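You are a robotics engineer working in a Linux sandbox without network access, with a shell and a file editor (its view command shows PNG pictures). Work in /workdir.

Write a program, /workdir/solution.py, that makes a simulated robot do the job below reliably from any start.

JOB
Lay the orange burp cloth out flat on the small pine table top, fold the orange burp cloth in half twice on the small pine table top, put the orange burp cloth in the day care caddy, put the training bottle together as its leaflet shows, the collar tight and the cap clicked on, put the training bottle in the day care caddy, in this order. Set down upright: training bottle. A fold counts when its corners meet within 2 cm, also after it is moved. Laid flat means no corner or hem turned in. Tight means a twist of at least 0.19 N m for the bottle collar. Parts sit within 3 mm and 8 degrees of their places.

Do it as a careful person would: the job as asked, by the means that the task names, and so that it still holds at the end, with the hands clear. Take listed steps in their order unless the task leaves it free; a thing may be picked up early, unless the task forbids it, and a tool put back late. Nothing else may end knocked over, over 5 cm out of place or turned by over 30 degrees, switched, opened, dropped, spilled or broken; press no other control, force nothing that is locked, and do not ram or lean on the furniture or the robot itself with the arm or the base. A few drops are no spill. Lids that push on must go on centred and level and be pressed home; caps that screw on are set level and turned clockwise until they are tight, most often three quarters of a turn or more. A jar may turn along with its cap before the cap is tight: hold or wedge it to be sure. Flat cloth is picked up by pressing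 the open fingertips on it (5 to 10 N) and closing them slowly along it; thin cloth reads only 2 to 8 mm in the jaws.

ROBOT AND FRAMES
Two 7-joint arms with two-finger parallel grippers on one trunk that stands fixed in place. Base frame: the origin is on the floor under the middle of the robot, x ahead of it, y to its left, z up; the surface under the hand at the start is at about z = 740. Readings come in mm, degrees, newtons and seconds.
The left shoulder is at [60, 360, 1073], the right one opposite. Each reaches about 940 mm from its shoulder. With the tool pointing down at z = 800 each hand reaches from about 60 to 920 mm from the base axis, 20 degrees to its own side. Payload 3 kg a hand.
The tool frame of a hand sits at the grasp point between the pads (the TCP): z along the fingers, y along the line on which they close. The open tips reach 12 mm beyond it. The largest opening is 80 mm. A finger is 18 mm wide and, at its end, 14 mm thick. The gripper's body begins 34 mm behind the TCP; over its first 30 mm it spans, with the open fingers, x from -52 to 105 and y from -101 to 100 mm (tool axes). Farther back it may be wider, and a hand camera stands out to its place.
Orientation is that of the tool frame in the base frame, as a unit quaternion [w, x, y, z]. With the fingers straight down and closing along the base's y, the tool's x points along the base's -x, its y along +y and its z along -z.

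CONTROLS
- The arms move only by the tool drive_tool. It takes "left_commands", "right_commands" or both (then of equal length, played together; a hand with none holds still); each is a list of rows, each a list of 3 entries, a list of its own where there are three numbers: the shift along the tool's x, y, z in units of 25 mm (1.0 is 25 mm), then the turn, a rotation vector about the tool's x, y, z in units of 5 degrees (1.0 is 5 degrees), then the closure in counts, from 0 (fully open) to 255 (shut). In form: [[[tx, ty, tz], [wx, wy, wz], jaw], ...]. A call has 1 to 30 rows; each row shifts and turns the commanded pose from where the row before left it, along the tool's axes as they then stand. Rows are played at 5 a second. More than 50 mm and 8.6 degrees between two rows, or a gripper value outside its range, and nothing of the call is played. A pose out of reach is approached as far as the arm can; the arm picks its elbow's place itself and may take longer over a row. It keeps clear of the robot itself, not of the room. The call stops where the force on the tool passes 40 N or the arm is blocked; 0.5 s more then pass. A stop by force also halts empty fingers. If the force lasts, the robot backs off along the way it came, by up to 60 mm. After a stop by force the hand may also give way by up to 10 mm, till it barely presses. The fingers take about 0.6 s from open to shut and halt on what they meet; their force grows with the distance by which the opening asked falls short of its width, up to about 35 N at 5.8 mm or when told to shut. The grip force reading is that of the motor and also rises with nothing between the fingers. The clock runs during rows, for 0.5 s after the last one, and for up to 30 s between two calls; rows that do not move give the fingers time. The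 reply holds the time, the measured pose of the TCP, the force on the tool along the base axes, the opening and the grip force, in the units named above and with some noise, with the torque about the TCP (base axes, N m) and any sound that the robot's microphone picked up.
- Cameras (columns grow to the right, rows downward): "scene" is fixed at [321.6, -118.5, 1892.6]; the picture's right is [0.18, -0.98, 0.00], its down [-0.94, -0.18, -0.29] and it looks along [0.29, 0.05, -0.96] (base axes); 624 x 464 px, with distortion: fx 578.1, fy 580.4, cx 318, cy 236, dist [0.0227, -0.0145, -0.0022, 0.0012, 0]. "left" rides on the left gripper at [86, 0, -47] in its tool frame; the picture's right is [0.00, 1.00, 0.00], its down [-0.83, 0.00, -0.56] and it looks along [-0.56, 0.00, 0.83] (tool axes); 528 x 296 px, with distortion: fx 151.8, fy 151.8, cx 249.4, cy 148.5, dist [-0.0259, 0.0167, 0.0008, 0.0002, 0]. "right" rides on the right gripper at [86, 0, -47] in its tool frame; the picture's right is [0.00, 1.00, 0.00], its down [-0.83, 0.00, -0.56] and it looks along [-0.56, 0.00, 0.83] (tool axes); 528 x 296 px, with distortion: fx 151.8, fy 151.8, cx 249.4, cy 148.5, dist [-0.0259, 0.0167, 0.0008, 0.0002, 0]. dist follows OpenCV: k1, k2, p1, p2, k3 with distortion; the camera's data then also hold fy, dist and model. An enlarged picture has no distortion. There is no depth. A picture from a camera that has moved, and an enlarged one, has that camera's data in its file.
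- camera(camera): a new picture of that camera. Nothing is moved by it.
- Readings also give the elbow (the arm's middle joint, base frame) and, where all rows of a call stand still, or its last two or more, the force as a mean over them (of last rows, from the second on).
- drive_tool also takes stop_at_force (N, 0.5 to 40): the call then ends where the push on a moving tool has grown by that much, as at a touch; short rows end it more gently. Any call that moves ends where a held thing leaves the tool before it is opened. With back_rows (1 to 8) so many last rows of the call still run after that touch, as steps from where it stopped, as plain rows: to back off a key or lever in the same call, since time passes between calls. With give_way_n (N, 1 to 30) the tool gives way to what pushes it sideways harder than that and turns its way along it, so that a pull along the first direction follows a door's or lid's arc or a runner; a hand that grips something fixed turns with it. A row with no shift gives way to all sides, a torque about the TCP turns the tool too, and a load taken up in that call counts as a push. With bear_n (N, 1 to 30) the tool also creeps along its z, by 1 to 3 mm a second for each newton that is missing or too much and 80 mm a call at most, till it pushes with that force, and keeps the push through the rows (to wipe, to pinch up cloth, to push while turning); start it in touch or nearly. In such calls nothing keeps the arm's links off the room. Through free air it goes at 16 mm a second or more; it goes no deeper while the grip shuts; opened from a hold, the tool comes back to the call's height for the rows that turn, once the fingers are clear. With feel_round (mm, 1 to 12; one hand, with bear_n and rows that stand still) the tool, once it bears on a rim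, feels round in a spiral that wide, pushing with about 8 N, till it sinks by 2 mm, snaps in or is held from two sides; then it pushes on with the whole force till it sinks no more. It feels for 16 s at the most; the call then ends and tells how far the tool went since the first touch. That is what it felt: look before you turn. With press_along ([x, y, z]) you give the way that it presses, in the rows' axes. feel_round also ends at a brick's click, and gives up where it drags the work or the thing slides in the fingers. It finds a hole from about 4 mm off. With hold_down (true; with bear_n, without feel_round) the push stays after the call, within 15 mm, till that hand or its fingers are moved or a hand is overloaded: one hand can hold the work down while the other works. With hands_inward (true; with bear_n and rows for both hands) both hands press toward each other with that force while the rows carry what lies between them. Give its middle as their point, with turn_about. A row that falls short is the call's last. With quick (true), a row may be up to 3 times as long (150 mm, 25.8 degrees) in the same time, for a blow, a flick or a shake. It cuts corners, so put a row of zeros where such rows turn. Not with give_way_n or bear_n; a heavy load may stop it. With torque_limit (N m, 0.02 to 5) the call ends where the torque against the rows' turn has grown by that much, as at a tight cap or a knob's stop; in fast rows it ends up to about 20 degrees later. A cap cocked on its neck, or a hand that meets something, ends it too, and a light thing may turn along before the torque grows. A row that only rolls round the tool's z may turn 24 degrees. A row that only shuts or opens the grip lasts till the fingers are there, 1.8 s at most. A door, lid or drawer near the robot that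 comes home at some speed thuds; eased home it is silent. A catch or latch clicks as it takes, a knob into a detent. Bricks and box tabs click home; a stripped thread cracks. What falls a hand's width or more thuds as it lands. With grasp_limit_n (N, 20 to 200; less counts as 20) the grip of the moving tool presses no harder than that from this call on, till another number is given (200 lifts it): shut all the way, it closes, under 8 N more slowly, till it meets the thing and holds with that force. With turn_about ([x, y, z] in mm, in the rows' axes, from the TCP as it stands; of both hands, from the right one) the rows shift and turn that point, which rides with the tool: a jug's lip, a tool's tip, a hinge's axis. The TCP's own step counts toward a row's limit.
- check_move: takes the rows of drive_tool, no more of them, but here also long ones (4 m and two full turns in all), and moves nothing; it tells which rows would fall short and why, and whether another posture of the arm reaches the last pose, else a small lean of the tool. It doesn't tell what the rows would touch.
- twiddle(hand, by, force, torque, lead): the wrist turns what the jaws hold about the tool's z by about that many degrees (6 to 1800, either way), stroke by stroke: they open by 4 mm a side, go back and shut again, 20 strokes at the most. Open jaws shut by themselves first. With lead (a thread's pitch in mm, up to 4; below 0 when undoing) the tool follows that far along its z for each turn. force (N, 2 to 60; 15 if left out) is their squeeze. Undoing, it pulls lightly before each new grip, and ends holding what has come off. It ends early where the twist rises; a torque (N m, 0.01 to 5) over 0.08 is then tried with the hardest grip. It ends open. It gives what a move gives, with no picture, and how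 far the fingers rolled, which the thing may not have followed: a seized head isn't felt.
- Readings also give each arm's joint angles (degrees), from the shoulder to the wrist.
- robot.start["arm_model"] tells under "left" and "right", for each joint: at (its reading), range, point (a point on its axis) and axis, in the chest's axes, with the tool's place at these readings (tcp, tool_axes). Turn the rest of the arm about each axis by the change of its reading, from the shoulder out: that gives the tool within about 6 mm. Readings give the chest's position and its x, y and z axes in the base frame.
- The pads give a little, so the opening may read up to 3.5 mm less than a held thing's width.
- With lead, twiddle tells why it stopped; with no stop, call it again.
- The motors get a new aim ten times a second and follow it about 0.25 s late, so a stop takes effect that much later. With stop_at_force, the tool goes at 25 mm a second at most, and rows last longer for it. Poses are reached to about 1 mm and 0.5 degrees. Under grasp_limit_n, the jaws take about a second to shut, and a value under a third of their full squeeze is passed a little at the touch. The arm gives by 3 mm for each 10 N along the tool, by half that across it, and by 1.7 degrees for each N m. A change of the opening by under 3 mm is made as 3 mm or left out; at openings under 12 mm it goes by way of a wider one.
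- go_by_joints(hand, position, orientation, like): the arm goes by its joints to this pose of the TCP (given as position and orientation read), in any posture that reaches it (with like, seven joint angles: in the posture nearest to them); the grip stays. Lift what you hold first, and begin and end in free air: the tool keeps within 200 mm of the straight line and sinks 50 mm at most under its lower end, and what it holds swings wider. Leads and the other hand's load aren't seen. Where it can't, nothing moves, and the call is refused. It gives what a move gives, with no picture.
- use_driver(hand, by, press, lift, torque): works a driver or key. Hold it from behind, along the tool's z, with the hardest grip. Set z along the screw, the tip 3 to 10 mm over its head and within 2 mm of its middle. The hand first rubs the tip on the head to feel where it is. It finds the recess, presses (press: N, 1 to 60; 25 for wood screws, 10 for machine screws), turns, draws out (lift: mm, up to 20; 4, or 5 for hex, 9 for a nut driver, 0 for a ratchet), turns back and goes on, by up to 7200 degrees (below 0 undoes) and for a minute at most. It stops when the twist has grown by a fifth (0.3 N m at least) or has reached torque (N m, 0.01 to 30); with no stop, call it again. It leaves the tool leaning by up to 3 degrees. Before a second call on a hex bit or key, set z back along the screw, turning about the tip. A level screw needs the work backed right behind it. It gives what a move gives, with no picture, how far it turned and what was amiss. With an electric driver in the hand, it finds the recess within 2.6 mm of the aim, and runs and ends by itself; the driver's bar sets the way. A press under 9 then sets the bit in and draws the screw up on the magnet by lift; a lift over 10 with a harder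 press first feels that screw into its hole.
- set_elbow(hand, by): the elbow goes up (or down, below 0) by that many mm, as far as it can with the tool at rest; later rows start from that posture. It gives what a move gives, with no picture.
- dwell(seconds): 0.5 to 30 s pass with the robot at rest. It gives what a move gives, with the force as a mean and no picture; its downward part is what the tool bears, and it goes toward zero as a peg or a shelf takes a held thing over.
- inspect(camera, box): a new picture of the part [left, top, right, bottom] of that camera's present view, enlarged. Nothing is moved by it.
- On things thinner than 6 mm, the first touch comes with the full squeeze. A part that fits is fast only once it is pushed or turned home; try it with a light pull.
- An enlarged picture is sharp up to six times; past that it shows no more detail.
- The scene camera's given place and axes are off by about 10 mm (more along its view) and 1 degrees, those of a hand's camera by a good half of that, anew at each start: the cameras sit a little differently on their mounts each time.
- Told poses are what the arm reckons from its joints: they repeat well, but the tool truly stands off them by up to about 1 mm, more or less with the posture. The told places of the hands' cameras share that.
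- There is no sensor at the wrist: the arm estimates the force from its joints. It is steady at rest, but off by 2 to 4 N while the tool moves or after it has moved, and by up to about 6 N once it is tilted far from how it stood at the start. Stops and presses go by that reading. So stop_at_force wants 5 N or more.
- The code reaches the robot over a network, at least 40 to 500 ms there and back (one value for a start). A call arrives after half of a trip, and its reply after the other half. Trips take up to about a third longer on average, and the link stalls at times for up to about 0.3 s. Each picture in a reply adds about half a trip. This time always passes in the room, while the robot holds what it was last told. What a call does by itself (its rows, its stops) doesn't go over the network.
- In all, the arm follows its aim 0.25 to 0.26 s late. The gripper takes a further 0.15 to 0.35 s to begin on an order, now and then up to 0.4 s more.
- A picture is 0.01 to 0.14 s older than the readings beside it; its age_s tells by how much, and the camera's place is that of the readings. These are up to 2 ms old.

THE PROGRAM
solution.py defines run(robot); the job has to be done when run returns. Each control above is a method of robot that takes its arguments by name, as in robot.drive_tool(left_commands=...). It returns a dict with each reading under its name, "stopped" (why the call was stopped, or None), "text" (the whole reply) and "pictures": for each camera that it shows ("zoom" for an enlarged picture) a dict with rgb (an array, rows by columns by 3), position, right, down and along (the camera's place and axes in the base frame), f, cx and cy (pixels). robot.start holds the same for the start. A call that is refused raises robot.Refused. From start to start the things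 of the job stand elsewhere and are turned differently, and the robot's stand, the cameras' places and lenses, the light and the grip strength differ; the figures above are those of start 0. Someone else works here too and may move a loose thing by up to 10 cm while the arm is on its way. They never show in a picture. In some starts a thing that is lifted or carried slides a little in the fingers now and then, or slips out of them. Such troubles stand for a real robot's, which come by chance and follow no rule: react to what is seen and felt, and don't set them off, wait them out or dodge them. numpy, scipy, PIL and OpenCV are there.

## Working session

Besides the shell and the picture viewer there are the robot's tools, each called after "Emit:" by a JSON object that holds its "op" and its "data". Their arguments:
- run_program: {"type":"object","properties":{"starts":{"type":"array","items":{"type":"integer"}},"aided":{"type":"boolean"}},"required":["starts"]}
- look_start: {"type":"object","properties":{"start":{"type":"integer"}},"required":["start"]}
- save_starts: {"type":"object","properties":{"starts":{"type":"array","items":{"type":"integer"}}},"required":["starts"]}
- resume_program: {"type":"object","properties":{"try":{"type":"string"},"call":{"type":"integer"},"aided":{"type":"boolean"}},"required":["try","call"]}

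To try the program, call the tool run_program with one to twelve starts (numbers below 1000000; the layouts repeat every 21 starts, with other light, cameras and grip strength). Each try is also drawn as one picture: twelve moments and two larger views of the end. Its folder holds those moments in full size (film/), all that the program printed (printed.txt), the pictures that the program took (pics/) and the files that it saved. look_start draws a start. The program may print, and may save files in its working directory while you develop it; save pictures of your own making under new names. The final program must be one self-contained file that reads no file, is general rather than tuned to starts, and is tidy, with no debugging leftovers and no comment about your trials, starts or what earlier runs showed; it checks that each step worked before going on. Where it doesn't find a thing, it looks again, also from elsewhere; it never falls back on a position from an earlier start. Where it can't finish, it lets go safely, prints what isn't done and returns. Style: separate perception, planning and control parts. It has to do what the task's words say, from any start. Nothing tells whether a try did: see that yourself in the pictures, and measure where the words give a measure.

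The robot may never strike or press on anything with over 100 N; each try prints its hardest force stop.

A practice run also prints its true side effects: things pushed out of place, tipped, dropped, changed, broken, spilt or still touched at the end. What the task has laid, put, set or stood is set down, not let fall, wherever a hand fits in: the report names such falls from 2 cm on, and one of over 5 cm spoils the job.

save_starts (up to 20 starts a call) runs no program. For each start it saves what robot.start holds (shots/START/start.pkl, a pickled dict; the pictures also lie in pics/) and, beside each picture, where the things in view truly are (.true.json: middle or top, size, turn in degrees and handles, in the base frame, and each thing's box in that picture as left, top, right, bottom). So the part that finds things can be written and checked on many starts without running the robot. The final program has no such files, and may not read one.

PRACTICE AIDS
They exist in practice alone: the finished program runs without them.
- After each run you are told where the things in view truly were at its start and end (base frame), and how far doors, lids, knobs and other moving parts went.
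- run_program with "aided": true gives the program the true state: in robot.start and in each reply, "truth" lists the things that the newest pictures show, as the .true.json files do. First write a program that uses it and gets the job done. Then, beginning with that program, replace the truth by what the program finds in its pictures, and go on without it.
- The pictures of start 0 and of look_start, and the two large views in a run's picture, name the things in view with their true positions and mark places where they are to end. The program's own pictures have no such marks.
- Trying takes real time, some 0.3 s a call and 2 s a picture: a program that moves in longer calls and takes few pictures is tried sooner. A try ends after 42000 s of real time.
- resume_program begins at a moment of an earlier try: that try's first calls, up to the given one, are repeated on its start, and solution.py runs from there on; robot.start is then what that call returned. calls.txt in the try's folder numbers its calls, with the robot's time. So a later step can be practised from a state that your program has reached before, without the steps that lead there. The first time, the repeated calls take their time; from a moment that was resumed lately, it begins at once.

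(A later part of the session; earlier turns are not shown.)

View /workdir/view/a.png

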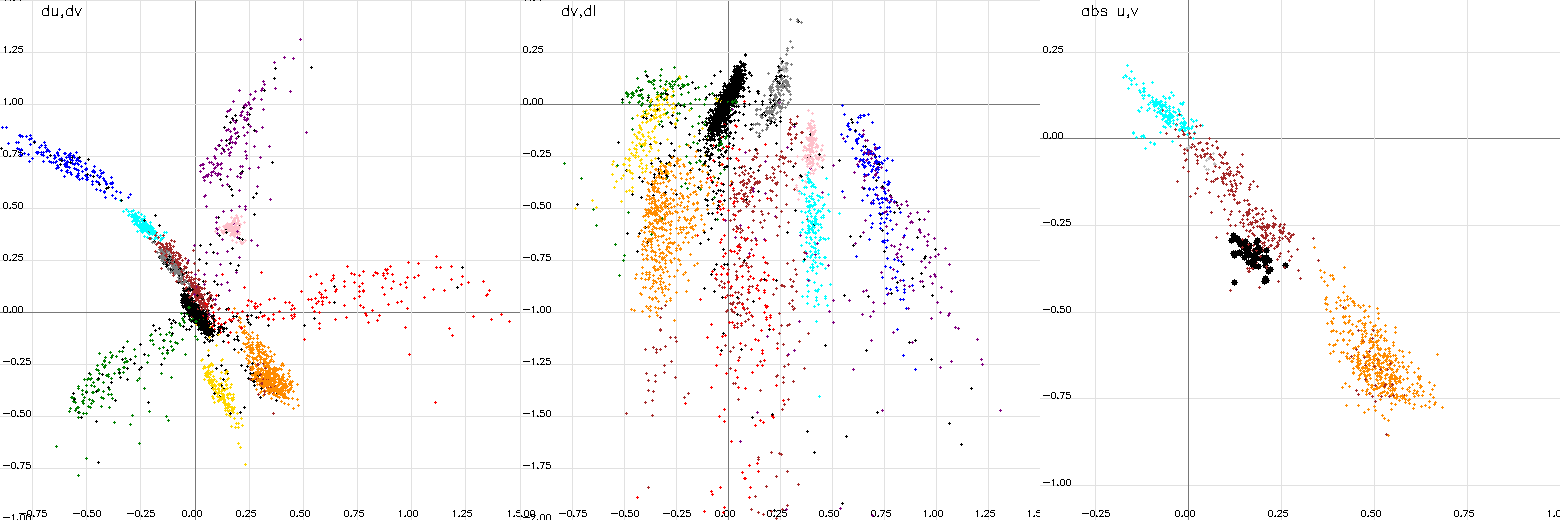

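```bash
cd /workdir; ls; ls src dev data; wc -l src/*; cat src/10_base.py src/20_control.py
```

```text
data
dev
pics
runs
shots
solution.py
src
start0
view
data:
102.pkl
105.pkl
106.pkl
107.pkl
108.pkl
109.pkl
110.pkl
114.pkl
116.pkl
118.pkl
119.pkl
121.pkl
122.pkl
125.pkl
134.pkl
mounts.pk

dev:
__pycache__
asm.py
clothx.py
collect.py
devlib.py
f2.py
last.sh
layouts.py
lib0.py
mont.py
plot.py
queue.json
quiet.txt
results.txt
show.sh
t_cal.py
t_col.py

src:
10_base.py
20_control.py
30_vision.py
   81 src/10_base.py
   78 src/20_control.py
  126 src/30_vision.py
  285 total
"""Fold the burp cloth, assemble the training bottle and pack both into the day care caddy.

Millimetres, degrees and newtons in the base frame throughout. A hand's pose is the vector
(x, y, z, yaw, lean_x, lean_y): the fingers point down, are turned by yaw about the vertical,
and the wrist then leans toward (lean_x, lean_y) by that vector's length.
"""
from dataclasses import dataclass

import cv2
import numpy as np
from scipy import ndimage, optimize
from scipy.spatial.transform import Rotation

LEFT, RIGHT = "left", "right"
TABLE_Z = 740.0
TIP = 12.0
FULL_OPENING = 80.0
SHOULDER = {LEFT: np.array([60.0, 360.0, 1073.0]), RIGHT: np.array([60.0, -360.0, 1073.0])}
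CAMERA_ON_TOOL = np.array([86.0, 0.0, -47.0])


class Trouble(Exception):
    """A step did not have its intended effect."""


# ======================================================================================
# Geometry
# ======================================================================================

def unit(vector):
    return np.asarray(vector, float) / np.linalg.norm(vector)


def heading(angle):
    return np.array([np.cos(np.radians(angle)), np.sin(np.radians(angle))])


def bearing(vector):
    return np.degrees(np.arctan2(vector[1], vector[0]))


def wrap(angle, around=0.0, period=360.0):
    return (angle - around + period / 2) % period - period / 2 + around


def pose(xy, z, yaw=0.0, lean=(0.0, 0.0)):
    return np.array([xy[0], xy[1], z, yaw, lean[0], lean[1]], float)


def shifted(start, dx=0.0, dy=0.0, dz=0.0):
    return start + np.array([dx, dy, dz, 0.0, 0.0, 0.0])


def leaning(lean):
    return Rotation.from_rotvec([-lean[1], lean[0], 0.0], degrees=True).as_matrix()


def tool_axes(hand_pose):
    """The tool's x, y and z axes as columns."""
    turn = Rotation.from_euler("z", hand_pose[3], degrees=True).as_matrix()
    return leaning(hand_pose[4:6]) @ turn @ np.diag([-1.0, 1.0, -1.0])


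def middle_yaw(hand, xy):
    """The middle of the wrist's range of turn when the hand is over xy."""
    return bearing(np.asarray(xy)[:2] - SHOULDER[hand][:2]) + (45.0 if hand == RIGHT else -45.0)


def pose_from_reading(hand, position, quaternion):
    axes = Rotation.from_quat(np.roll(quaternion, -1)).as_matrix()
    up = -axes[:, 2]
    lean = np.degrees(np.arctan2(np.hypot(up[0], up[1]), up[2])) * heading(bearing(up))
    yaw = bearing(-(leaning(lean).T @ axes)[:, 0])
    return pose(position, position[2], wrap(yaw, middle_yaw(hand, position)), lean)


def camera_over(target, distance, yaw, tilt):
    """The pose that puts the hand camera straight over target, the tool tilted to bring it into view."""
    result = pose(target, 0.0, yaw, tilt * heading(yaw))
    result[:3] = np.asarray(target, float) + [0.0, 0.0, distance] - tool_axes(result) @ CAMERA_ON_TOOL
    return result


# ======================================================================================
# Control
# ======================================================================================

class Arms:
    """Drives the hands through poses and keeps the latest readings."""

    ROWS_PER_CALL = 30

    def __init__(self, robot):
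        self.robot = robot
        self.readings = dict(robot.start)
        self.asked_opening = {LEFT: FULL_OPENING, RIGHT: FULL_OPENING}

    def pose(self, hand):
        return pose_from_reading(hand, self.readings[hand + "_position"], self.readings[hand + "_orientation"])

    def opening(self, hand):
        return self.readings[hand + "_width"]

    def drive(self, steps, **options):
        """Plays steps, hand -> [(shift, turn, opening)] in the tool's axes; returns why it stopped, or None."""
        for first in range(0, len(next(iter(steps.values()))), self.ROWS_PER_CALL):
            commands = {}
            for hand, rows in steps.items():
                rows = rows[first:first + self.ROWS_PER_CALL]
                commands[hand + "_commands"] = [
                    [(np.asarray(shift) / 25).tolist(), (np.asarray(turn) / 5).tolist(),
                     float(np.clip(255 * (1 - opening / FULL_OPENING), 0, 255))]
                    for shift, turn, opening in rows]
                self.asked_opening[hand] = rows[-1][2]
            self.readings.update(self.robot.drive_tool(**commands, **options))
            if self.readings["stopped"]:
                return self.readings["stopped"]
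        return None

    def follow(self, tracks, openings=None, **options):
        """Plays one row for each pose of the tracks, hand -> [pose]."""
        steps = {}
        for hand, track in tracks.items():
            track = [self.pose(hand), *track]
            axes = [tool_axes(p) for p in track]
            steps[hand] = [
                (axes[i].T @ (track[i + 1][:3] - track[i][:3]),
                 Rotation.from_matrix(axes[i].T @ axes[i + 1]).as_rotvec(degrees=True),
                 self.asked_opening[hand] if openings is None else openings[i])
                for i in range(len(track) - 1)]
        return self.drive(steps, **options)

    def try_move(self, ways, step=40.0, turn=8.0, rest=0, **options):
        """Moves the hands together along straight lines through their waypoints, hand -> [pose]."""
        tracks = {hand: [self.pose(hand)] for hand in ways}
        for goals in zip(*ways.values()):
            changes = [goal - track[-1] for goal, track in zip(goals, tracks.values())]
            count = int(np.ceil(max(max(np.linalg.norm(c[:3]) / step, (abs(c[3]) + np.hypot(*c[4:])) / turn, 1)
                                    for c in changes)))
            for change, track in zip(changes, tracks.values()):
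                track.extend([track[-1] + change * i / count for i in range(1, count + 1)])
        return self.follow({hand: track[1:] + track[-1:] * rest for hand, track in tracks.items()}, **options)

    def move_together(self, ways, step=40.0, tolerance=4.0, **options):
        stopped = self.try_move(ways, step, **options)
        for hand, way in ways.items():
            miss = self.pose(hand) - way[-1]
            if np.linalg.norm(miss[:3]) > tolerance or np.linalg.norm(miss[3:]) > 3:
                raise Trouble(f"the {hand} hand did not get where it was sent ({stopped or 'out of reach'})")

    def move(self, hand, *way, step=40.0, **options):
        self.move_together({hand: way}, step, **options)

    def hold(self, hands, rows, **options):
        """Rows that stand still, e.g. to let a press build up."""
        return self.drive({h: [((0, 0, 0), (0, 0, 0), self.asked_opening[h])] * rows for h in hands}, **options)

    def set_opening(self, hands, opening, rows=1, **options):
        return self.drive({h: [((0, 0, 0), (0, 0, 0), opening)] * rows for h in hands}, **options)
```

```bash
cd /workdir; cat src/30_vision.py dev/devlib.py dev/collect.py dev/t_cal.py
```

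```text
# ======================================================================================
# Perception: cameras
# ======================================================================================

class View:
    """A picture and the camera that took it. mount is that camera's error: shift and turn in its own axes."""

    def __init__(self, picture, mount=np.zeros(6)):
        told = np.array([picture["right"], picture["down"], picture["along"]], float)
        self.axes = Rotation.from_rotvec(mount[3:], degrees=True).as_matrix() @ told
        self.centre = np.array(picture["position"], float) + mount[:3] @ told
        self.matrix = np.array([[picture["f"], 0, picture["cx"]],
                                [0, picture.get("fy", picture["f"]), picture["cy"]], [0, 0, 1]], float)
        self.distortion = np.array(picture.get("dist", np.zeros(5)), float)
        self.rgb = np.asarray(picture["rgb"])

    def project(self, points):
        """Pixels of points (..., 3); far off the picture for points that are out of view."""
        local = (np.asarray(points, float) - self.centre) @ self.axes.T
        depth = np.maximum(local[..., 2], 1e-3)
        x, y = np.clip(local[..., 0] / depth, -3, 3), np.clip(local[..., 1] / depth, -3, 3)
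        k1, k2, p1, p2, k3 = self.distortion
        r2 = x * x + y * y
        gain = 1 + r2 * (k1 + r2 * (k2 + r2 * k3))
        bent = np.stack([x * gain + 2 * p1 * x * y + p2 * (r2 + 2 * x * x),
                         y * gain + p1 * (r2 + 2 * y * y) + 2 * p2 * x * y], -1)
        return bent * self.matrix[[0, 1], [0, 1]] + self.matrix[:2, 2]

    def rays(self, pixels):
        criteria = (cv2.TERM_CRITERIA_COUNT, 40, 0)
        flat = cv2.undistortPointsIter(np.asarray(pixels, float).reshape(-1, 1, 2), self.matrix, self.distortion,
                                       None, None, criteria).reshape(-1, 2)
        rays = np.c_[flat, np.ones(len(flat))] @ self.axes
        return rays / np.linalg.norm(rays, axis=1, keepdims=True)

    def sample(self, image, points):
        """The values of image, which has this picture's size, at points (..., 3); NaN outside it."""
        pixels = self.project(points).astype(np.float32)
        grid = pixels.reshape(-1, pixels.shape[-2], 2)
        values = cv2.remap(np.asarray(image, np.float32), grid, None, cv2.INTER_LINEAR,
                           borderValue=(np.nan,) * 4)
        return values.reshape(pixels.shape[:-1] + np.shape(image)[2:])

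    def beyond_fingers(self):
        """A mask of the part of a hand camera's picture that its own gripper cannot hide."""
        rows = (np.arange(self.rgb.shape[0]) - self.matrix[1, 2]) / self.matrix[1, 1]
        return np.repeat((rows < 0.26)[:, None], self.rgb.shape[1], 1)


class Grid:
    """A level lattice of points over a rectangle; the first index runs along x, the second along y."""

    def __init__(self, low, high, pitch):
        self.low, self.pitch = np.array(low, float), pitch
        steps = [np.arange(a, b, pitch) for a, b in zip(low, high)]
        self.xy = np.stack(np.meshgrid(*steps, indexing="ij"), -1)

    @classmethod
    def around(cls, centre, half, pitch):
        return cls(np.asarray(centre)[:2] - half, np.asarray(centre)[:2] + half + pitch / 2, pitch)

    def at(self, z):
        return np.dstack([self.xy, np.full(self.xy.shape[:2], float(z))])

    def locate(self, pixels):
        """Positions of OpenCV's (column, row) points in an image over this grid."""
        return self.low + self.pitch * np.asarray(pixels, float).reshape(-1, 2)[:, ::-1]


def texture(view, grid):
    """The table plane as seen in view, with shading removed, and where that is valid."""
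    grey = np.log(view.rgb.mean(2) + 8.0)
    plane = view.sample(np.where(view.beyond_fingers(), grey, np.nan), grid.at(TABLE_Z))
    valid = np.isfinite(plane)
    plane = np.where(valid, plane, np.nanmedian(plane))
    detail = ndimage.gaussian_filter(plane, 0.8) - ndimage.gaussian_filter(plane, 5)
    return (128 + 120 * np.tanh(4 * detail)).astype(np.uint8), ndimage.binary_erosion(valid, iterations=10)


def track_features(views):
    """Pixels of the first view's features in every view, (views, features, 2); NaN where one is lost."""
    grid = Grid.around(views[0].centre + [130, 0, 0], 450, 2.0)
    planes = [texture(view, grid) for view in views]
    first, first_valid = planes[0]
    seeds = cv2.goodFeaturesToTrack(first, 500, 0.02, 6, mask=first_valid.astype(np.uint8), blockSize=7)
    if seeds is None:
        raise Trouble("the hand camera sees nothing")
    tracks = []
    for view, (plane, valid) in zip(views, planes):
        found, ok, _ = cv2.calcOpticalFlowPyrLK(first, plane, seeds, None, winSize=(15, 15), maxLevel=3)
        back, _, _ = cv2.calcOpticalFlowPyrLK(plane, first, found, None, winSize=(15, 15), maxLevel=3)
        found = found.reshape(-1, 2)
        ok = (ok.ravel() > 0) & (np.linalg.norm(back - seeds, axis=2).ravel() < 0.4)
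        ok &= ndimage.map_coordinates(valid, found[:, ::-1].T, order=0) > 0
        pixels = view.project(np.c_[grid.locate(found), np.full(len(found), TABLE_Z)])
        tracks.append(np.where(ok[:, None], pixels, np.nan))
    return np.array(tracks)


def find_mount_error(pictures):
    """How the camera really sits on its hand, from pictures of the resting scene taken at several poses."""
    views = [View(picture) for picture in pictures]
    tracks = track_features(views)
    seen = np.isfinite(tracks[..., 0])
    usable = (seen.sum(0) >= 3) & seen[-2:].any(0)
    tracks, seen = np.nan_to_num(tracks[:, usable]), seen[:, usable]
    if usable.sum() < 25:
        raise Trouble("too little detail to calibrate a hand camera")
    local = np.array([view.rays(track) @ view.axes.T for view, track in zip(views, tracks)])

    def misses(mount):
        moved = [View(picture, mount) for picture in pictures]
        centres = np.array([view.centre for view in moved])[:, None]
        rays = np.array([ray @ view.axes for ray, view in zip(local, moved)])
        across = (np.eye(3) - rays[..., :, None] * rays[..., None, :]) * seen[..., None, None]
        points = np.linalg.solve(across.sum(0) + 1e-9 * np.eye(3), (across @ centres[..., None]).sum(0))
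        offsets = points[..., 0] - centres
        angles = (across @ offsets[..., None])[..., 0] / np.linalg.norm(offsets, axis=2, keepdims=True)
        return np.r_[angles[seen].ravel() * 1000, mount / [10, 10, 10, 1, 1, 1]]

    mount = np.zeros(6)
    for scale in (4.0, 1.0):
        mount = optimize.least_squares(misses, mount, loss="cauchy", f_scale=scale, diff_step=None).x
    return mount
"""dev helpers: build the sources into a module, logging proxy"""
import glob,types,sys,pickle,os,builtins,time,json
import numpy as np
np.set_printoptions(precision=1,suppress=True,linewidth=220)
def source(): return ''.join(open(f).read() for f in sorted(glob.glob('/workdir/src/*.py')))
def build(src=None):
    src=src or source()
    m=types.ModuleType('core'); sys.modules['core']=m
    import linecache; linecache.cache['core.py']=(len(src),None,src.splitlines(True),'core.py')
    exec(compile(src,'core.py','exec'),m.__dict__); return m
class Proxy:
    def __init__(s,robot):
        s.r=robot; s.start=robot.start; s.Refused=robot.Refused; s.truth={}; s.n=0; s.last=robot.start; s.note(robot.start); s.f=open('calls.log','a')
    def note(s,r):
        for t in r.get('truth') or []: s.truth[t['name']]=t
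    def __getattr__(s,name):
        fn=getattr(s.r,name)
        def call(**k):
            r=fn(**k); s.n+=1; s.note(r)
            if name!='check_move': s.last=r
            hs=[h for h in('left','right') if h+'_commands' in k and h+'_position' in r]
            extra=[l[:80] for l in r['text'].split('\n') if not l.startswith(('left_','right_','time','chest','stops so far'))] if name=='drive_tool' else ''
            print(s.n,r.get('time'),name,{a:b for a,b in k.items() if not a.endswith('commands')} or '',*[f"{h[0]}[{len(k[h+'_commands'])}] {r[h+'_position']} F{r[h+'_force']} Tz{r[h+'_ft_torque'][2]} w{r[h+'_width']} g{r[h+'_grasp_force']}" for h in hs],extra or '',file=s.f,flush=True)
            return r
        return call
from devlib import *
K=build(); globals().update({k:v for k,v in K.__dict__.items() if not k.startswith('__')})
import cv2
def run(robot):
    r=Proxy(robot); a=Arms(r); out={}
    def keep(tag,h,box=None):
        q=r.inspect(camera=h,box=box) if box else r.camera(camera=h); p=dict(q['pictures']['zoom' if box else h]); p['pose']=a.pose(h); p['hand']=h; out[tag]=p; return p
    def zoom(tag,h,P,rad):
        ps=a.pose(h); R=tool_axes(ps); c=ps[:3]+R@CAMERA_ON_TOOL; d=R.T@(np.array(P,float)-c)
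        x,y,z=d[1],d@[-.83,0,-.56],d@[-.56,0,.83]; u,v=249.4+151.8*x/z,148.5+151.8*y/z; hv=max(25,151.8*rad/z); hu=hv*528/296
        v=np.clip(v,hv,296-hv); keep(tag,h,[int(u-hu),int(v-hv),int(u+hu),int(v+hv)])
    r.camera(camera='scene')
    a.move_together({h:[pose(a.pose(h),1090)] for h in (LEFT,RIGHT)})
    for i,(x,z,yaw,tilt) in enumerate(((470,390,0,22),(470,390,-55,22),(470,390,0,0),(470,390,55,22),(400,300,0,10))):
        a.move_together({h:[camera_over([x,y,740],z,yaw,tilt)] for h,y in ((LEFT,210),(RIGHT,-190))},rest=1)
        for h in (LEFT,RIGHT): keep(f'cal{i}{h}',h)
    import layouts; T={**layouts.load(int(os.getcwd().split('start')[-1])%21),**r.truth}; c=np.array(T['small pine table top']['top']); xe=c[0]-355
    a.move(LEFT,pose([450,330],1090))
    a.move(RIGHT,camera_over([max(c[0]-140,500),c[1]-280,740],380,0,20),rest=1); keep('caddy',RIGHT); keep('caddyz',RIGHT,[60,0,440,213])
    a.move(RIGHT,camera_over([xe+170,c[1]-20,740],380,90,20),rest=1); keep('cloth',RIGHT); keep('clothz',RIGHT,[60,0,440,213])
    a.move(RIGHT,pose([480,-330],1090))
    for i,dx in enumerate((-190,-20)):
        a.try_move({LEFT:[camera_over([min(c[0]+dx,700),c[1]+290,740],380,-90,20)]},rest=1); keep(f'parts{i}',LEFT); keep(f'partsz{i}',LEFT,[90,0,410,180])
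    for n in ('training bottle','name band','handle ring','air vent','bottle nipple','bottle collar','travel cap'):
        t=T[n]; P=np.array(t['centre']); a.try_move({LEFT:[pose(P[:2]-[15,0],900 if n!='training bottle' else 930,-45)]},rest=1); zoom(n,LEFT,P,70)
    a.move(LEFT,shifted(a.pose(LEFT),-60,0,100),tolerance=99)
    pickle.dump(dict(pics=out,truth=T),open('data.pkl','wb'))
from devlib import *
K=build(); globals().update({k:v for k,v in K.__dict__.items() if not k.startswith('__')})
out={}
for f in sorted(glob.glob('/workdir/data/[0-9]*.pkl')):
    D=pickle.load(open(f,'rb')); s=int(os.path.basename(f)[:-4])
    for h in (LEFT,RIGHT):
        pics=[D['pics'][f'cal{i}{h}'] for i in range(5)]; t=time.time()
        m=find_mount_error(pics); t=time.time()-t
        m2=find_mount_error([pics[i] for i in (2,1,3,0,4)])
        tr=track_features([View(p) for p in pics]); n=np.isfinite(tr[...,0]).sum(1)
        print(s,h[0],np.array2string(m,precision=2),'alt diff',np.array2string(m2-m,precision=2),n,'%.1fs'%t); out[s,h]=m
pickle.dump(out,open('/workdir/data/mounts.pk','wb'))
```

```bash
cd /workdir; cat dev/f2.py | sed -n '/def run13/,$p' | head -220; echo ------; cat dev/asm.py | head -150
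```

```text
def run13(robot):
    o=dict(du=58,phi=25,phi1=0,H=52,H2=35,z1=12,short=22,op=50,fw=48,over=18,carry=1,over2=35,path=[(-36,723),(-26,716),(-9,711),(-6,735),(-3,744),(3,745)]); o.update(e:=pop()); res(e)
    x=X(robot); b=x.b; h='right'; c=x.snap(); b.jaw={'left':255,'right':0}; xe=405
    P=c.mean(0)+[-100,62]; slide(b,h,P,0,[(P+[25,0],0),(P+[xe-o['over']-c[2:,0].mean(),0],0)],step=4); c=x.snap(); res('  overhang',xe-c[2:,0],np.array(b.truth['orange burp cloth']['own_corners'])[2:,2])
    A=(c[2]+c[3])/2; B=(c[0]+c[1])/2; phi=o['phi']
    def C(tag,**k):
        x.snap(**k); t=b.truth['orange burp cloth']; C=np.array(t['own_corners']); tip=b.pose(h)[0]+12*b.pose(h)[1][:,2]
        res('  ',tag,'w',b.last['right_width'],'c2,c3-tip',(C[2:]-tip).round().astype(int).tolist(),'c0 moved',(C[0,:2]-c[0]).round(),'top',t['top_z']); return C
    T=scoop(b,xe,A[1]+o['du'],phi,o['path']); C('grip',P=T,hf=70)
    E=np.array([B[0]-o['short'],B[1]+o['du']+3,744+o['z1']]); H=o['H']
    pts=[[*T,phi],[*(T+[15,0,H*.6]),phi*.4],[*(T+[60,0,H]),-8],[*(T+[130,0,H]),-15],[*(E+[-50,0,o['H2']-o['z1']]),o['phi1']],[*E,o['phi1']]]
    def go(p): b.multi({h:[at(q[:3],q[3]) for q in poly(p,16)]})
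    go(pts); C('end',P=E-[40,0,0],hf=100); b.cam(h)
    b.grip(h,o['op'],n=2,quiet=True); b.cam(h)
    b.rel(h,[o['fw'],0,0],7); b.rel(h,[0,0,100],30); b.go(h,[560,-400,1000],down(90)); c=score(x,'fold',P=E-[80,0,0],hf=100)
    if not o['carry']: return
    K=np.array(b.truth['orange burp cloth']['corners'])[:,:2]; K=K[np.argsort(K[:,0])]; rm=K[:2].mean(0)
    P=rm+[110,0]; slide(b,h,P,0,[(P+[xe-o['over2']-rm[0],0],0)],step=10)
    T=scoop(b,xe,rm[1],phi,[(-55,730),(-26,716),(-9,711),(-6,735),(-3,744)]); score(x,'ridge',P=T,hf=70)
    go([[*T,phi],[*(T+[10,0,60]),10],[*(T+[70,0,140]),0],[*(T+[130,0,190]),0],[*(T+[140,0,260]),0]])
    y=-395; near=454; hem=near+25+186
    b.go(h,[hem+15,y,1015],None,25); b.go(h,[hem+15,y,925],None,20)
    for dx,z in ((-15,885),(-130,800),(-150,774)): b.go(h,[hem+dx,y,z],None,14)
    b.grip(h,36,n=1,quiet=True); b.rel(h,[-22,0,8],5); b.rel(h,[0,0,150],30); b.cam('right'); b.go(h,[500,-100,1100]); score(x,'caddy',P=[600,y,770],hf=130)
def run14(robot):
    o=dict(over=26,du=52,phi=25,gap=30,drag=15,zr=758,op=44,fw=40,path=[(-44,724),(-28,716),(-9,711),(-6,735),(-3,744),(3,745)]); o.update(e:=pop()); res(e)
    x=X(robot,at=(560,-60,760)); b=x.b; h='right'; c=x.snap(); b.jaw={'left':255,'right':jaw(50)}; xe=405; phi=o['phi']
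    K=np.array(b.truth['orange burp cloth']['corners'])[:,:2]; P=K.mean(0); hem=c[:,0].mean()-P[0]
    b.go(h,[*P,900],down(0))
    slide(b,h,P,0,[([P[0]-60,-100],90),([xe+150,-100],180),([xe-o['over']+hem,-100],180)],step=8)
    b.go(h,[xe+60,-200,960],down(90)); c=score(x,'turned',P=[xe+80,-100,750],hf=100)[:,:2]; res('  overhang',xe-c[:,0],np.array(b.truth['orange burp cloth']['own_corners'])[:,2])
    y0=c[:,1].mean()-o['du']
    T=scoop(b,xe,y0,phi,o['path']); score(x,'grip',P=T,hf=70)
    def go(p): b.multi({h:[at(q[:3],q[3]) for q in poly(p,16)]})
    go([[*T,phi],[*(T+[10,0,50]),10],[*(T+[60,0,120]),0],[*(T+[130,0,175]),0],[*(T+[150,0,250]),0]]); score(x,'hang',P=T+[150,0,170],hf=130)
    y=-395+(68-o['du']); far=786; L=186-(o['over']+3); x0=far-o['gap']; xf=x0-L-o['drag']
    b.go(h,[x0,y,1010],None,25); score(x,'over',P=[x0,y,900],hf=130); b.go(h,[x0,y,744+L+12+8],None,16)
    for X_,z in ((x0-25,744+L-15),(xf+20,790),(xf,o['zr'])): b.go(h,[X_,y,z+12],None,12)
    b.cam('right'); b.grip(h,o['op'],n=1,quiet=True); b.rel(h,[-o['fw'],0,0],7); b.rel(h,[0,0,150],30); b.cam('right'); b.go(h,[500,-100,1100]); C=score(x,'caddy',P=[640,y,770],hf=120); res('  ',C.round().astype(int).tolist(),b.truth['orange burp cloth']['corners'],b.truth['orange burp cloth']['lies_open'])
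------
from f2 import *
NAMES=dict(bottle='training bottle',band='name band',ring='handle ring',vent='air vent',nipple='bottle nipple',collar='bottle collar',cap='travel cap')
def tr(b,n):
    t=b.truth[NAMES[n]]; return np.array(t.get('middle',t.get('centre'))),t
def state(b,*ns):
    b.cam('right'); B=tr(b,'bottle')[0]
    res('   ',*['%s %s %s'%(n,(tr(b,n)[0]-B*[1,1,0]*(n!='bottle')).round(1).tolist(),{k:v for k,v in tr(b,n)[1].items() if k not in('name','middle','centre','box','corners','size','handles')}) for n in ns])
def side(b,S,z=820,hf=75):
    pic=b.cam('right'); b.zoom_at('right',pic,[*S,z],hf)
def pick(b,n,z,yaw,w=0,W=80,centre=True):
    h='left'; P=tr(b,n)[0][:2]; b.jaw[h]=jaw(W)
    b.go(h,[*P,940],down(yaw+90*centre)); b.go(h,[*P,z+45],None); b.go(h,[*P,z],None,15)
    if centre:
        b.grip(h,w,n=3,grasp_limit_n=20); b.grip(h,W,n=1,quiet=True); b.go(h,None,down(yaw),turn=8)
    b.grip(h,w,n=3,grasp_limit_n=20); res(n,'w',b.last['left_width'],b.last['left_grasp_force']); b.rel(h,[0,0,20],10); b.go(h,[*P,940])
def lower(b,S,z,yaw,F=6,n=12):
    h='left'; b.go(h,[*S,945],down(yaw)); b.go(h,[*S,z+35],None,25); b.go(h,[*S,z+8],None,6)
    r=b.drive('seat',**{h+'_commands':[[[0,0,1/25],[0,0,0],b.jaw[h]]]*n},stop_at_force=F); res('  seat',b.pose(h)[0],r['left_force'],r['stopped'])
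def run(robot):
    b=Bot(robot); h='left'; b.jaw={'left':255,'right':0}; S=np.array([450,-90.])
    b.go('right',[450,-370,890],rx(12)@down(90)); b.cam('scene'); b.go(h,[600,250,1000],down(-45)); b.cam(h)
    pick(b,'bottle',826,-90); b.go(h,[*S,900]); b.go(h,[*S,834],None,15); b.go(h,[*S,826],None,3); b.grip(h,80,n=1); b.rel(h,[0,0,100]); state(b,'bottle')
    pick(b,'band',763,-90,centre=False); b.go(h,[*S,945]); b.go(h,[*S,870],None,20); b.go(h,[*S,815],None,6); lower2=b.drive('seat',**{h+'_commands':[[[0,0,1/25],[0,0,0],b.jaw[h]]]*10},stop_at_force=6); side(b,S,790)
    b.grip(h,80,n=1); b.rel(h,[0,0,100]); state(b,'bottle','band')
    pick(b,'ring',753,-68,centre=False); lower(b,S,830.7,-90); side(b,S); b.grip(h,80,n=1); b.rel(h,[0,0,100]); state(b,'bottle','ring')
    pick(b,'vent',767.5,-90,W=50); lower(b,S,855.6,-90); side(b,S); b.grip(h,40,n=1); b.rel(h,[0,0,80]); state(b,'bottle','vent'); side(b,S)
    pick(b,'nipple',757,-90,w=27,W=55); b.cam(h); b.go(h,[*S,945]); b.go(h,[*S,880],None,25); b.go(h,[*S,858.5],None,4,quiet=False); side(b,S,850,50); b.grip(h,50,n=1); b.rel(h,[0,0,80]); state(b,'bottle','nipple'); side(b,S,850,50)
    pick(b,'collar',762,-90); b.go(h,[*S,945]); b.go(h,[*S,905],None,20); b.go(h,[*S,858],None,5); side(b,S,850,50)
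    b.multi({h:[(None,None)]*4},bear_n=8,quiet=False); side(b,S,850,50); state(b,'bottle','ring','vent','nipple','collar')
def yaws(b):
    b.cam('right'); return [(n,tr(b,n)[1]['yaw'],tr(b,n)[1]['foot_top_z'][0],tr(b,n)[1]['tilt']) for n in ('bottle','collar','ring')]
def run2(robot):
    o=dict(F=25,lim=0.3,g=40,deg=10); o.update(e:=pop()); res(e)
    b=Bot(robot); h='left'; b.jaw={'left':255,'right':0}; S=np.array([450,-90.])
    b.grip(h,62,n=1,quiet=True); b.go(h,[*S,852.5],None); b.go(h,[*S,852.5],down(55)); b.grip(h,0,n=2,grasp_limit_n=o['g']); done=0
    for k in range(3):
        b.multi({h:[(None,None)]*5},bear_n=o['F'],quiet=False)
        for i in range(5):
            r=b.drive('turn',left_commands=[[[0,0,0],[0,0,o['deg']/5],255]]*int(60/o['deg']),bear_n=o['F'],torque_limit=o['lim'])
            res('  ',k,i,r['left_position'],r['left_force'],r['left_ft_torque'],yaws(b),(r['stopped'] or '')[:90])
            if r['stopped']: done+=1
            if done>1: break
        if done>1: break
        b.grip(h,62,n=1,quiet=True); b.go(h,[*S,852],down(55)); b.grip(h,0,n=2)
    r=robot.dwell(seconds=1); res(r['left_ft_torque'],r['left_force'])
    b.grip(h,62,n=1,quiet=True); b.rel(h,[0,0,90]); state(b,'bottle','collar','nipple'); side(b,S,850,50)
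    pick(b,'cap',772,-90); b.go(h,[*S,960]); b.go(h,[*S,915],None,20); b.go(h,[*S,885],None,5); side(b,S,860,50)
    for F in (5,10,15,22,30):
        r=b.multi({h:[(None,None)]*5},bear_n=F,quiet=False); res('  cap',F,r['left_position'],r['left_force'],[l for l in r['text'].split('\n') if 'sound' in l or 'click' in l],[k for k in r if not k.startswith(('left','right'))])
    side(b,S,860,50); b.grip(h,66,n=1,quiet=True); b.rel(h,[0,0,90]); state(b,'bottle','collar','cap'); side(b,S,850,70)
def roll(b,h,deg,**kw):
    n=int(np.ceil(abs(deg)/22)); return b.drive('roll',quiet=True,**{h+'_commands':[[[0,0,0],[0,0,-deg/n/5],b.jaw[h]]]*n},**kw)
def run3(robot):
    b=Bot(robot); h='left'; b.jaw={'left':0,'right':0}; S=np.array([450,-90.]); b.cam('scene'); b.cam('right')
    pick(b,'vent',767,-90,W=50); lower(b,S,855.3,-90); side(b,S); b.grip(h,40,n=1); b.rel(h,[0,0,80]); state(b,'bottle','vent'); side(b,S)
    pick(b,'nipple',757,-90,w=27,W=55); b.cam(h); b.go(h,[*S,945]); b.go(h,[*S,880],None,25); b.go(h,[*S,858.5],None,4,quiet=False); side(b,S,850,50); b.grip(h,50,n=1); b.rel(h,[0,0,80]); state(b,'bottle','nipple'); side(b,S,850,50)
    pick(b,'collar',762,-60); b.go(h,[*S,945],down(55)); b.go(h,[*S,905],None,20); b.go(h,[*S,858],None,5); side(b,S,850,50)
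    b.multi({h:[(None,None)]*4},bear_n=8,quiet=False); side(b,S,850,50); state(b,'bottle','ring','vent','nipple','collar')
    tighten(b,S,pop())
def tighten(b,S,e):
    o=dict(F=14,lim=0.3,g=200,deg=10); o.update(e); res(e); h='left'
    b.grip(h,0,n=2,grasp_limit_n=o['g']); done=0
    for k in range(3):
        b.multi({h:[(None,None)]*4},bear_n=o['F'],quiet=False); a=0
        for i in range(6):
            r=b.drive('turn',left_commands=[[[0,0,0],[0,0,o['deg']/5],255]]*int(50/o['deg']),bear_n=o['F'],torque_limit=o['lim']); a+=50
            res('  ',k,i,r['left_position'],r['left_force'],r['left_ft_torque'],r['left_grasp_force'],round(r['left_joint angles'][6]),[y[1:3] for y in yaws(b)],(r['stopped'] or '')[:120])
            if r['stopped']: done+=1
            if done>1: break
        if done>1: break
        b.grip(h,62,n=1,quiet=True); b.go(h,[*S,852]); roll(b,h,a); b.grip(h,0,n=2)
    r=b.r.dwell(seconds=1); res(r['left_ft_torque'],r['left_force'])
    b.grip(h,62,n=1,quiet=True); b.rel(h,[0,0,90]); state(b,'bottle','collar','nipple'); side(b,S,850,50)
def snd(r): return [l for l in r['text'].split('\n') if not l.startswith(('left_','right_','time','chest','left joints','right joints','stops so far'))]
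def run4(robot):
    o=dict(F=30,lim=0.45,deg=8); o.update(e:=pop()); res(e)
    b=Bot(robot); h='left'; b.jaw={'left':255,'right':0}; S=np.array([450,-90.]); b.cam('scene')
    r=b.drive('turn',left_commands=[[[0,0,0],[0,0,3],255]]*20,bear_n=6); res(r['left_position'],yaws(b)); S=b.pose(h)[0][:2]
    b.grip(h,60,n=1,quiet=True); b.go(h,[*S,872],None,10); roll(b,h,300); b.grip(h,50,n=1,quiet=True); b.go(h,[*S,860],None,5)
    b.multi({h:[(None,None)]*3},bear_n=6,quiet=False); b.grip(h,0,n=2,grasp_limit_n=200); side(b,S,850,50); res('boss',b.pose(h)[0],b.last['left_width'],b.last['left_grasp_force'])
    b.multi({h:[(None,None)]*4},bear_n=o['F'],quiet=False)
    for i in range(12):
        r=b.drive('turn',left_commands=[[[0,0,0],[0,0,o['deg']/5],255]]*(3 if i>3 else 6)+[[[0,0,0],[0,0,0],255]]*0,bear_n=o['F'],torque_limit=o['lim'])
        q=robot.dwell(seconds=0.5) if 0 else r
        res('  ',i,r['left_position'],r['left_force'],r['left_ft_torque'],round(r['left_joint angles'][6]),[y[1:3] for y in yaws(b)],snd(r))
        if r['left_joint angles'][6]<-150: break
    r=b.r.dwell(seconds=1); res(r['left_ft_torque'],r['left_force'])
    b.rel(h,[0,0,7],4); b.grip(h,54,n=1,quiet=True); b.rel(h,[0,0,90]); roll(b,h,180); state(b,'bottle','collar','nipple'); side(b,S,850,50)
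    pick(b,'cap',768,-60); b.go(h,[*S,960]); b.go(h,[*S,925],None,20); b.go(h,[*S,884],None,5); side(b,S,860,50)
    for F in (5,10,15):
        r=b.multi({h:[(None,None)]*4},bear_n=F,quiet=False); res('  cap',F,r['left_position'],r['left_force'],snd(r))
    side(b,S,860,50); b.rel(h,[0,0,3]); b.grip(h,62,n=1,quiet=True); b.rel(h,[0,0,50]); state(b,'bottle','collar','cap'); b.grip(h,0,n=2); b.go(h,[*S,908],None,6)
    for F in (5,10,15,22,30):
        r=b.multi({h:[(None,None)]*4},bear_n=F,quiet=False); res('  push',F,r['left_position'],r['left_force'],snd(r))
    b.rel(h,[0,0,60]); state(b,'bottle','collar','cap'); side(b,S,850,70)
def run5(robot):
    b=Bot(robot); h='left'; b.jaw={'left':255,'right':0}; S=b.pose(h)[0][:2]; b.cam('scene')
    b.rel(h,[0,0,7],4); b.grip(h,52,n=1,quiet=True); b.go(h,[*S,872],None,10); roll(b,h,280); b.go(h,[*S,860],None,5)
    for F,lim,deg in ((30,.2,2),(30,.25,2),(30,.3,2),(30,.35,2),(30,.4,2),(30,.35,8),(20,.2,2),(20,.25,2),(12,.15,2),(12,.2,2)):
        b.grip(h,52,n=1,quiet=True); b.multi({h:[(None,None)]*3},bear_n=6); b.grip(h,0,n=2,quiet=True); q=b.multi({h:[(None,None)]*5},bear_n=F); y0=yaws(b)
        r=b.drive('turn',left_commands=[[[0,0,0],[0,0,deg/5],255]]*(10 if deg<5 else 3),bear_n=F,torque_limit=lim); y1=yaws(b)
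        T=[robot.dwell(seconds=0.5)['left_ft_torque'][2] for k in range(3)]
        res(F,lim,deg,'T0',q['left_ft_torque'][2],'T',r['left_ft_torque'][2],T,r['left_force'][2],'turned',y1[0][1]-y0[0][1],y1[1][1]-y0[1][1],snd(r))
        b.rel(h,[0,0,F*.3],4)
```

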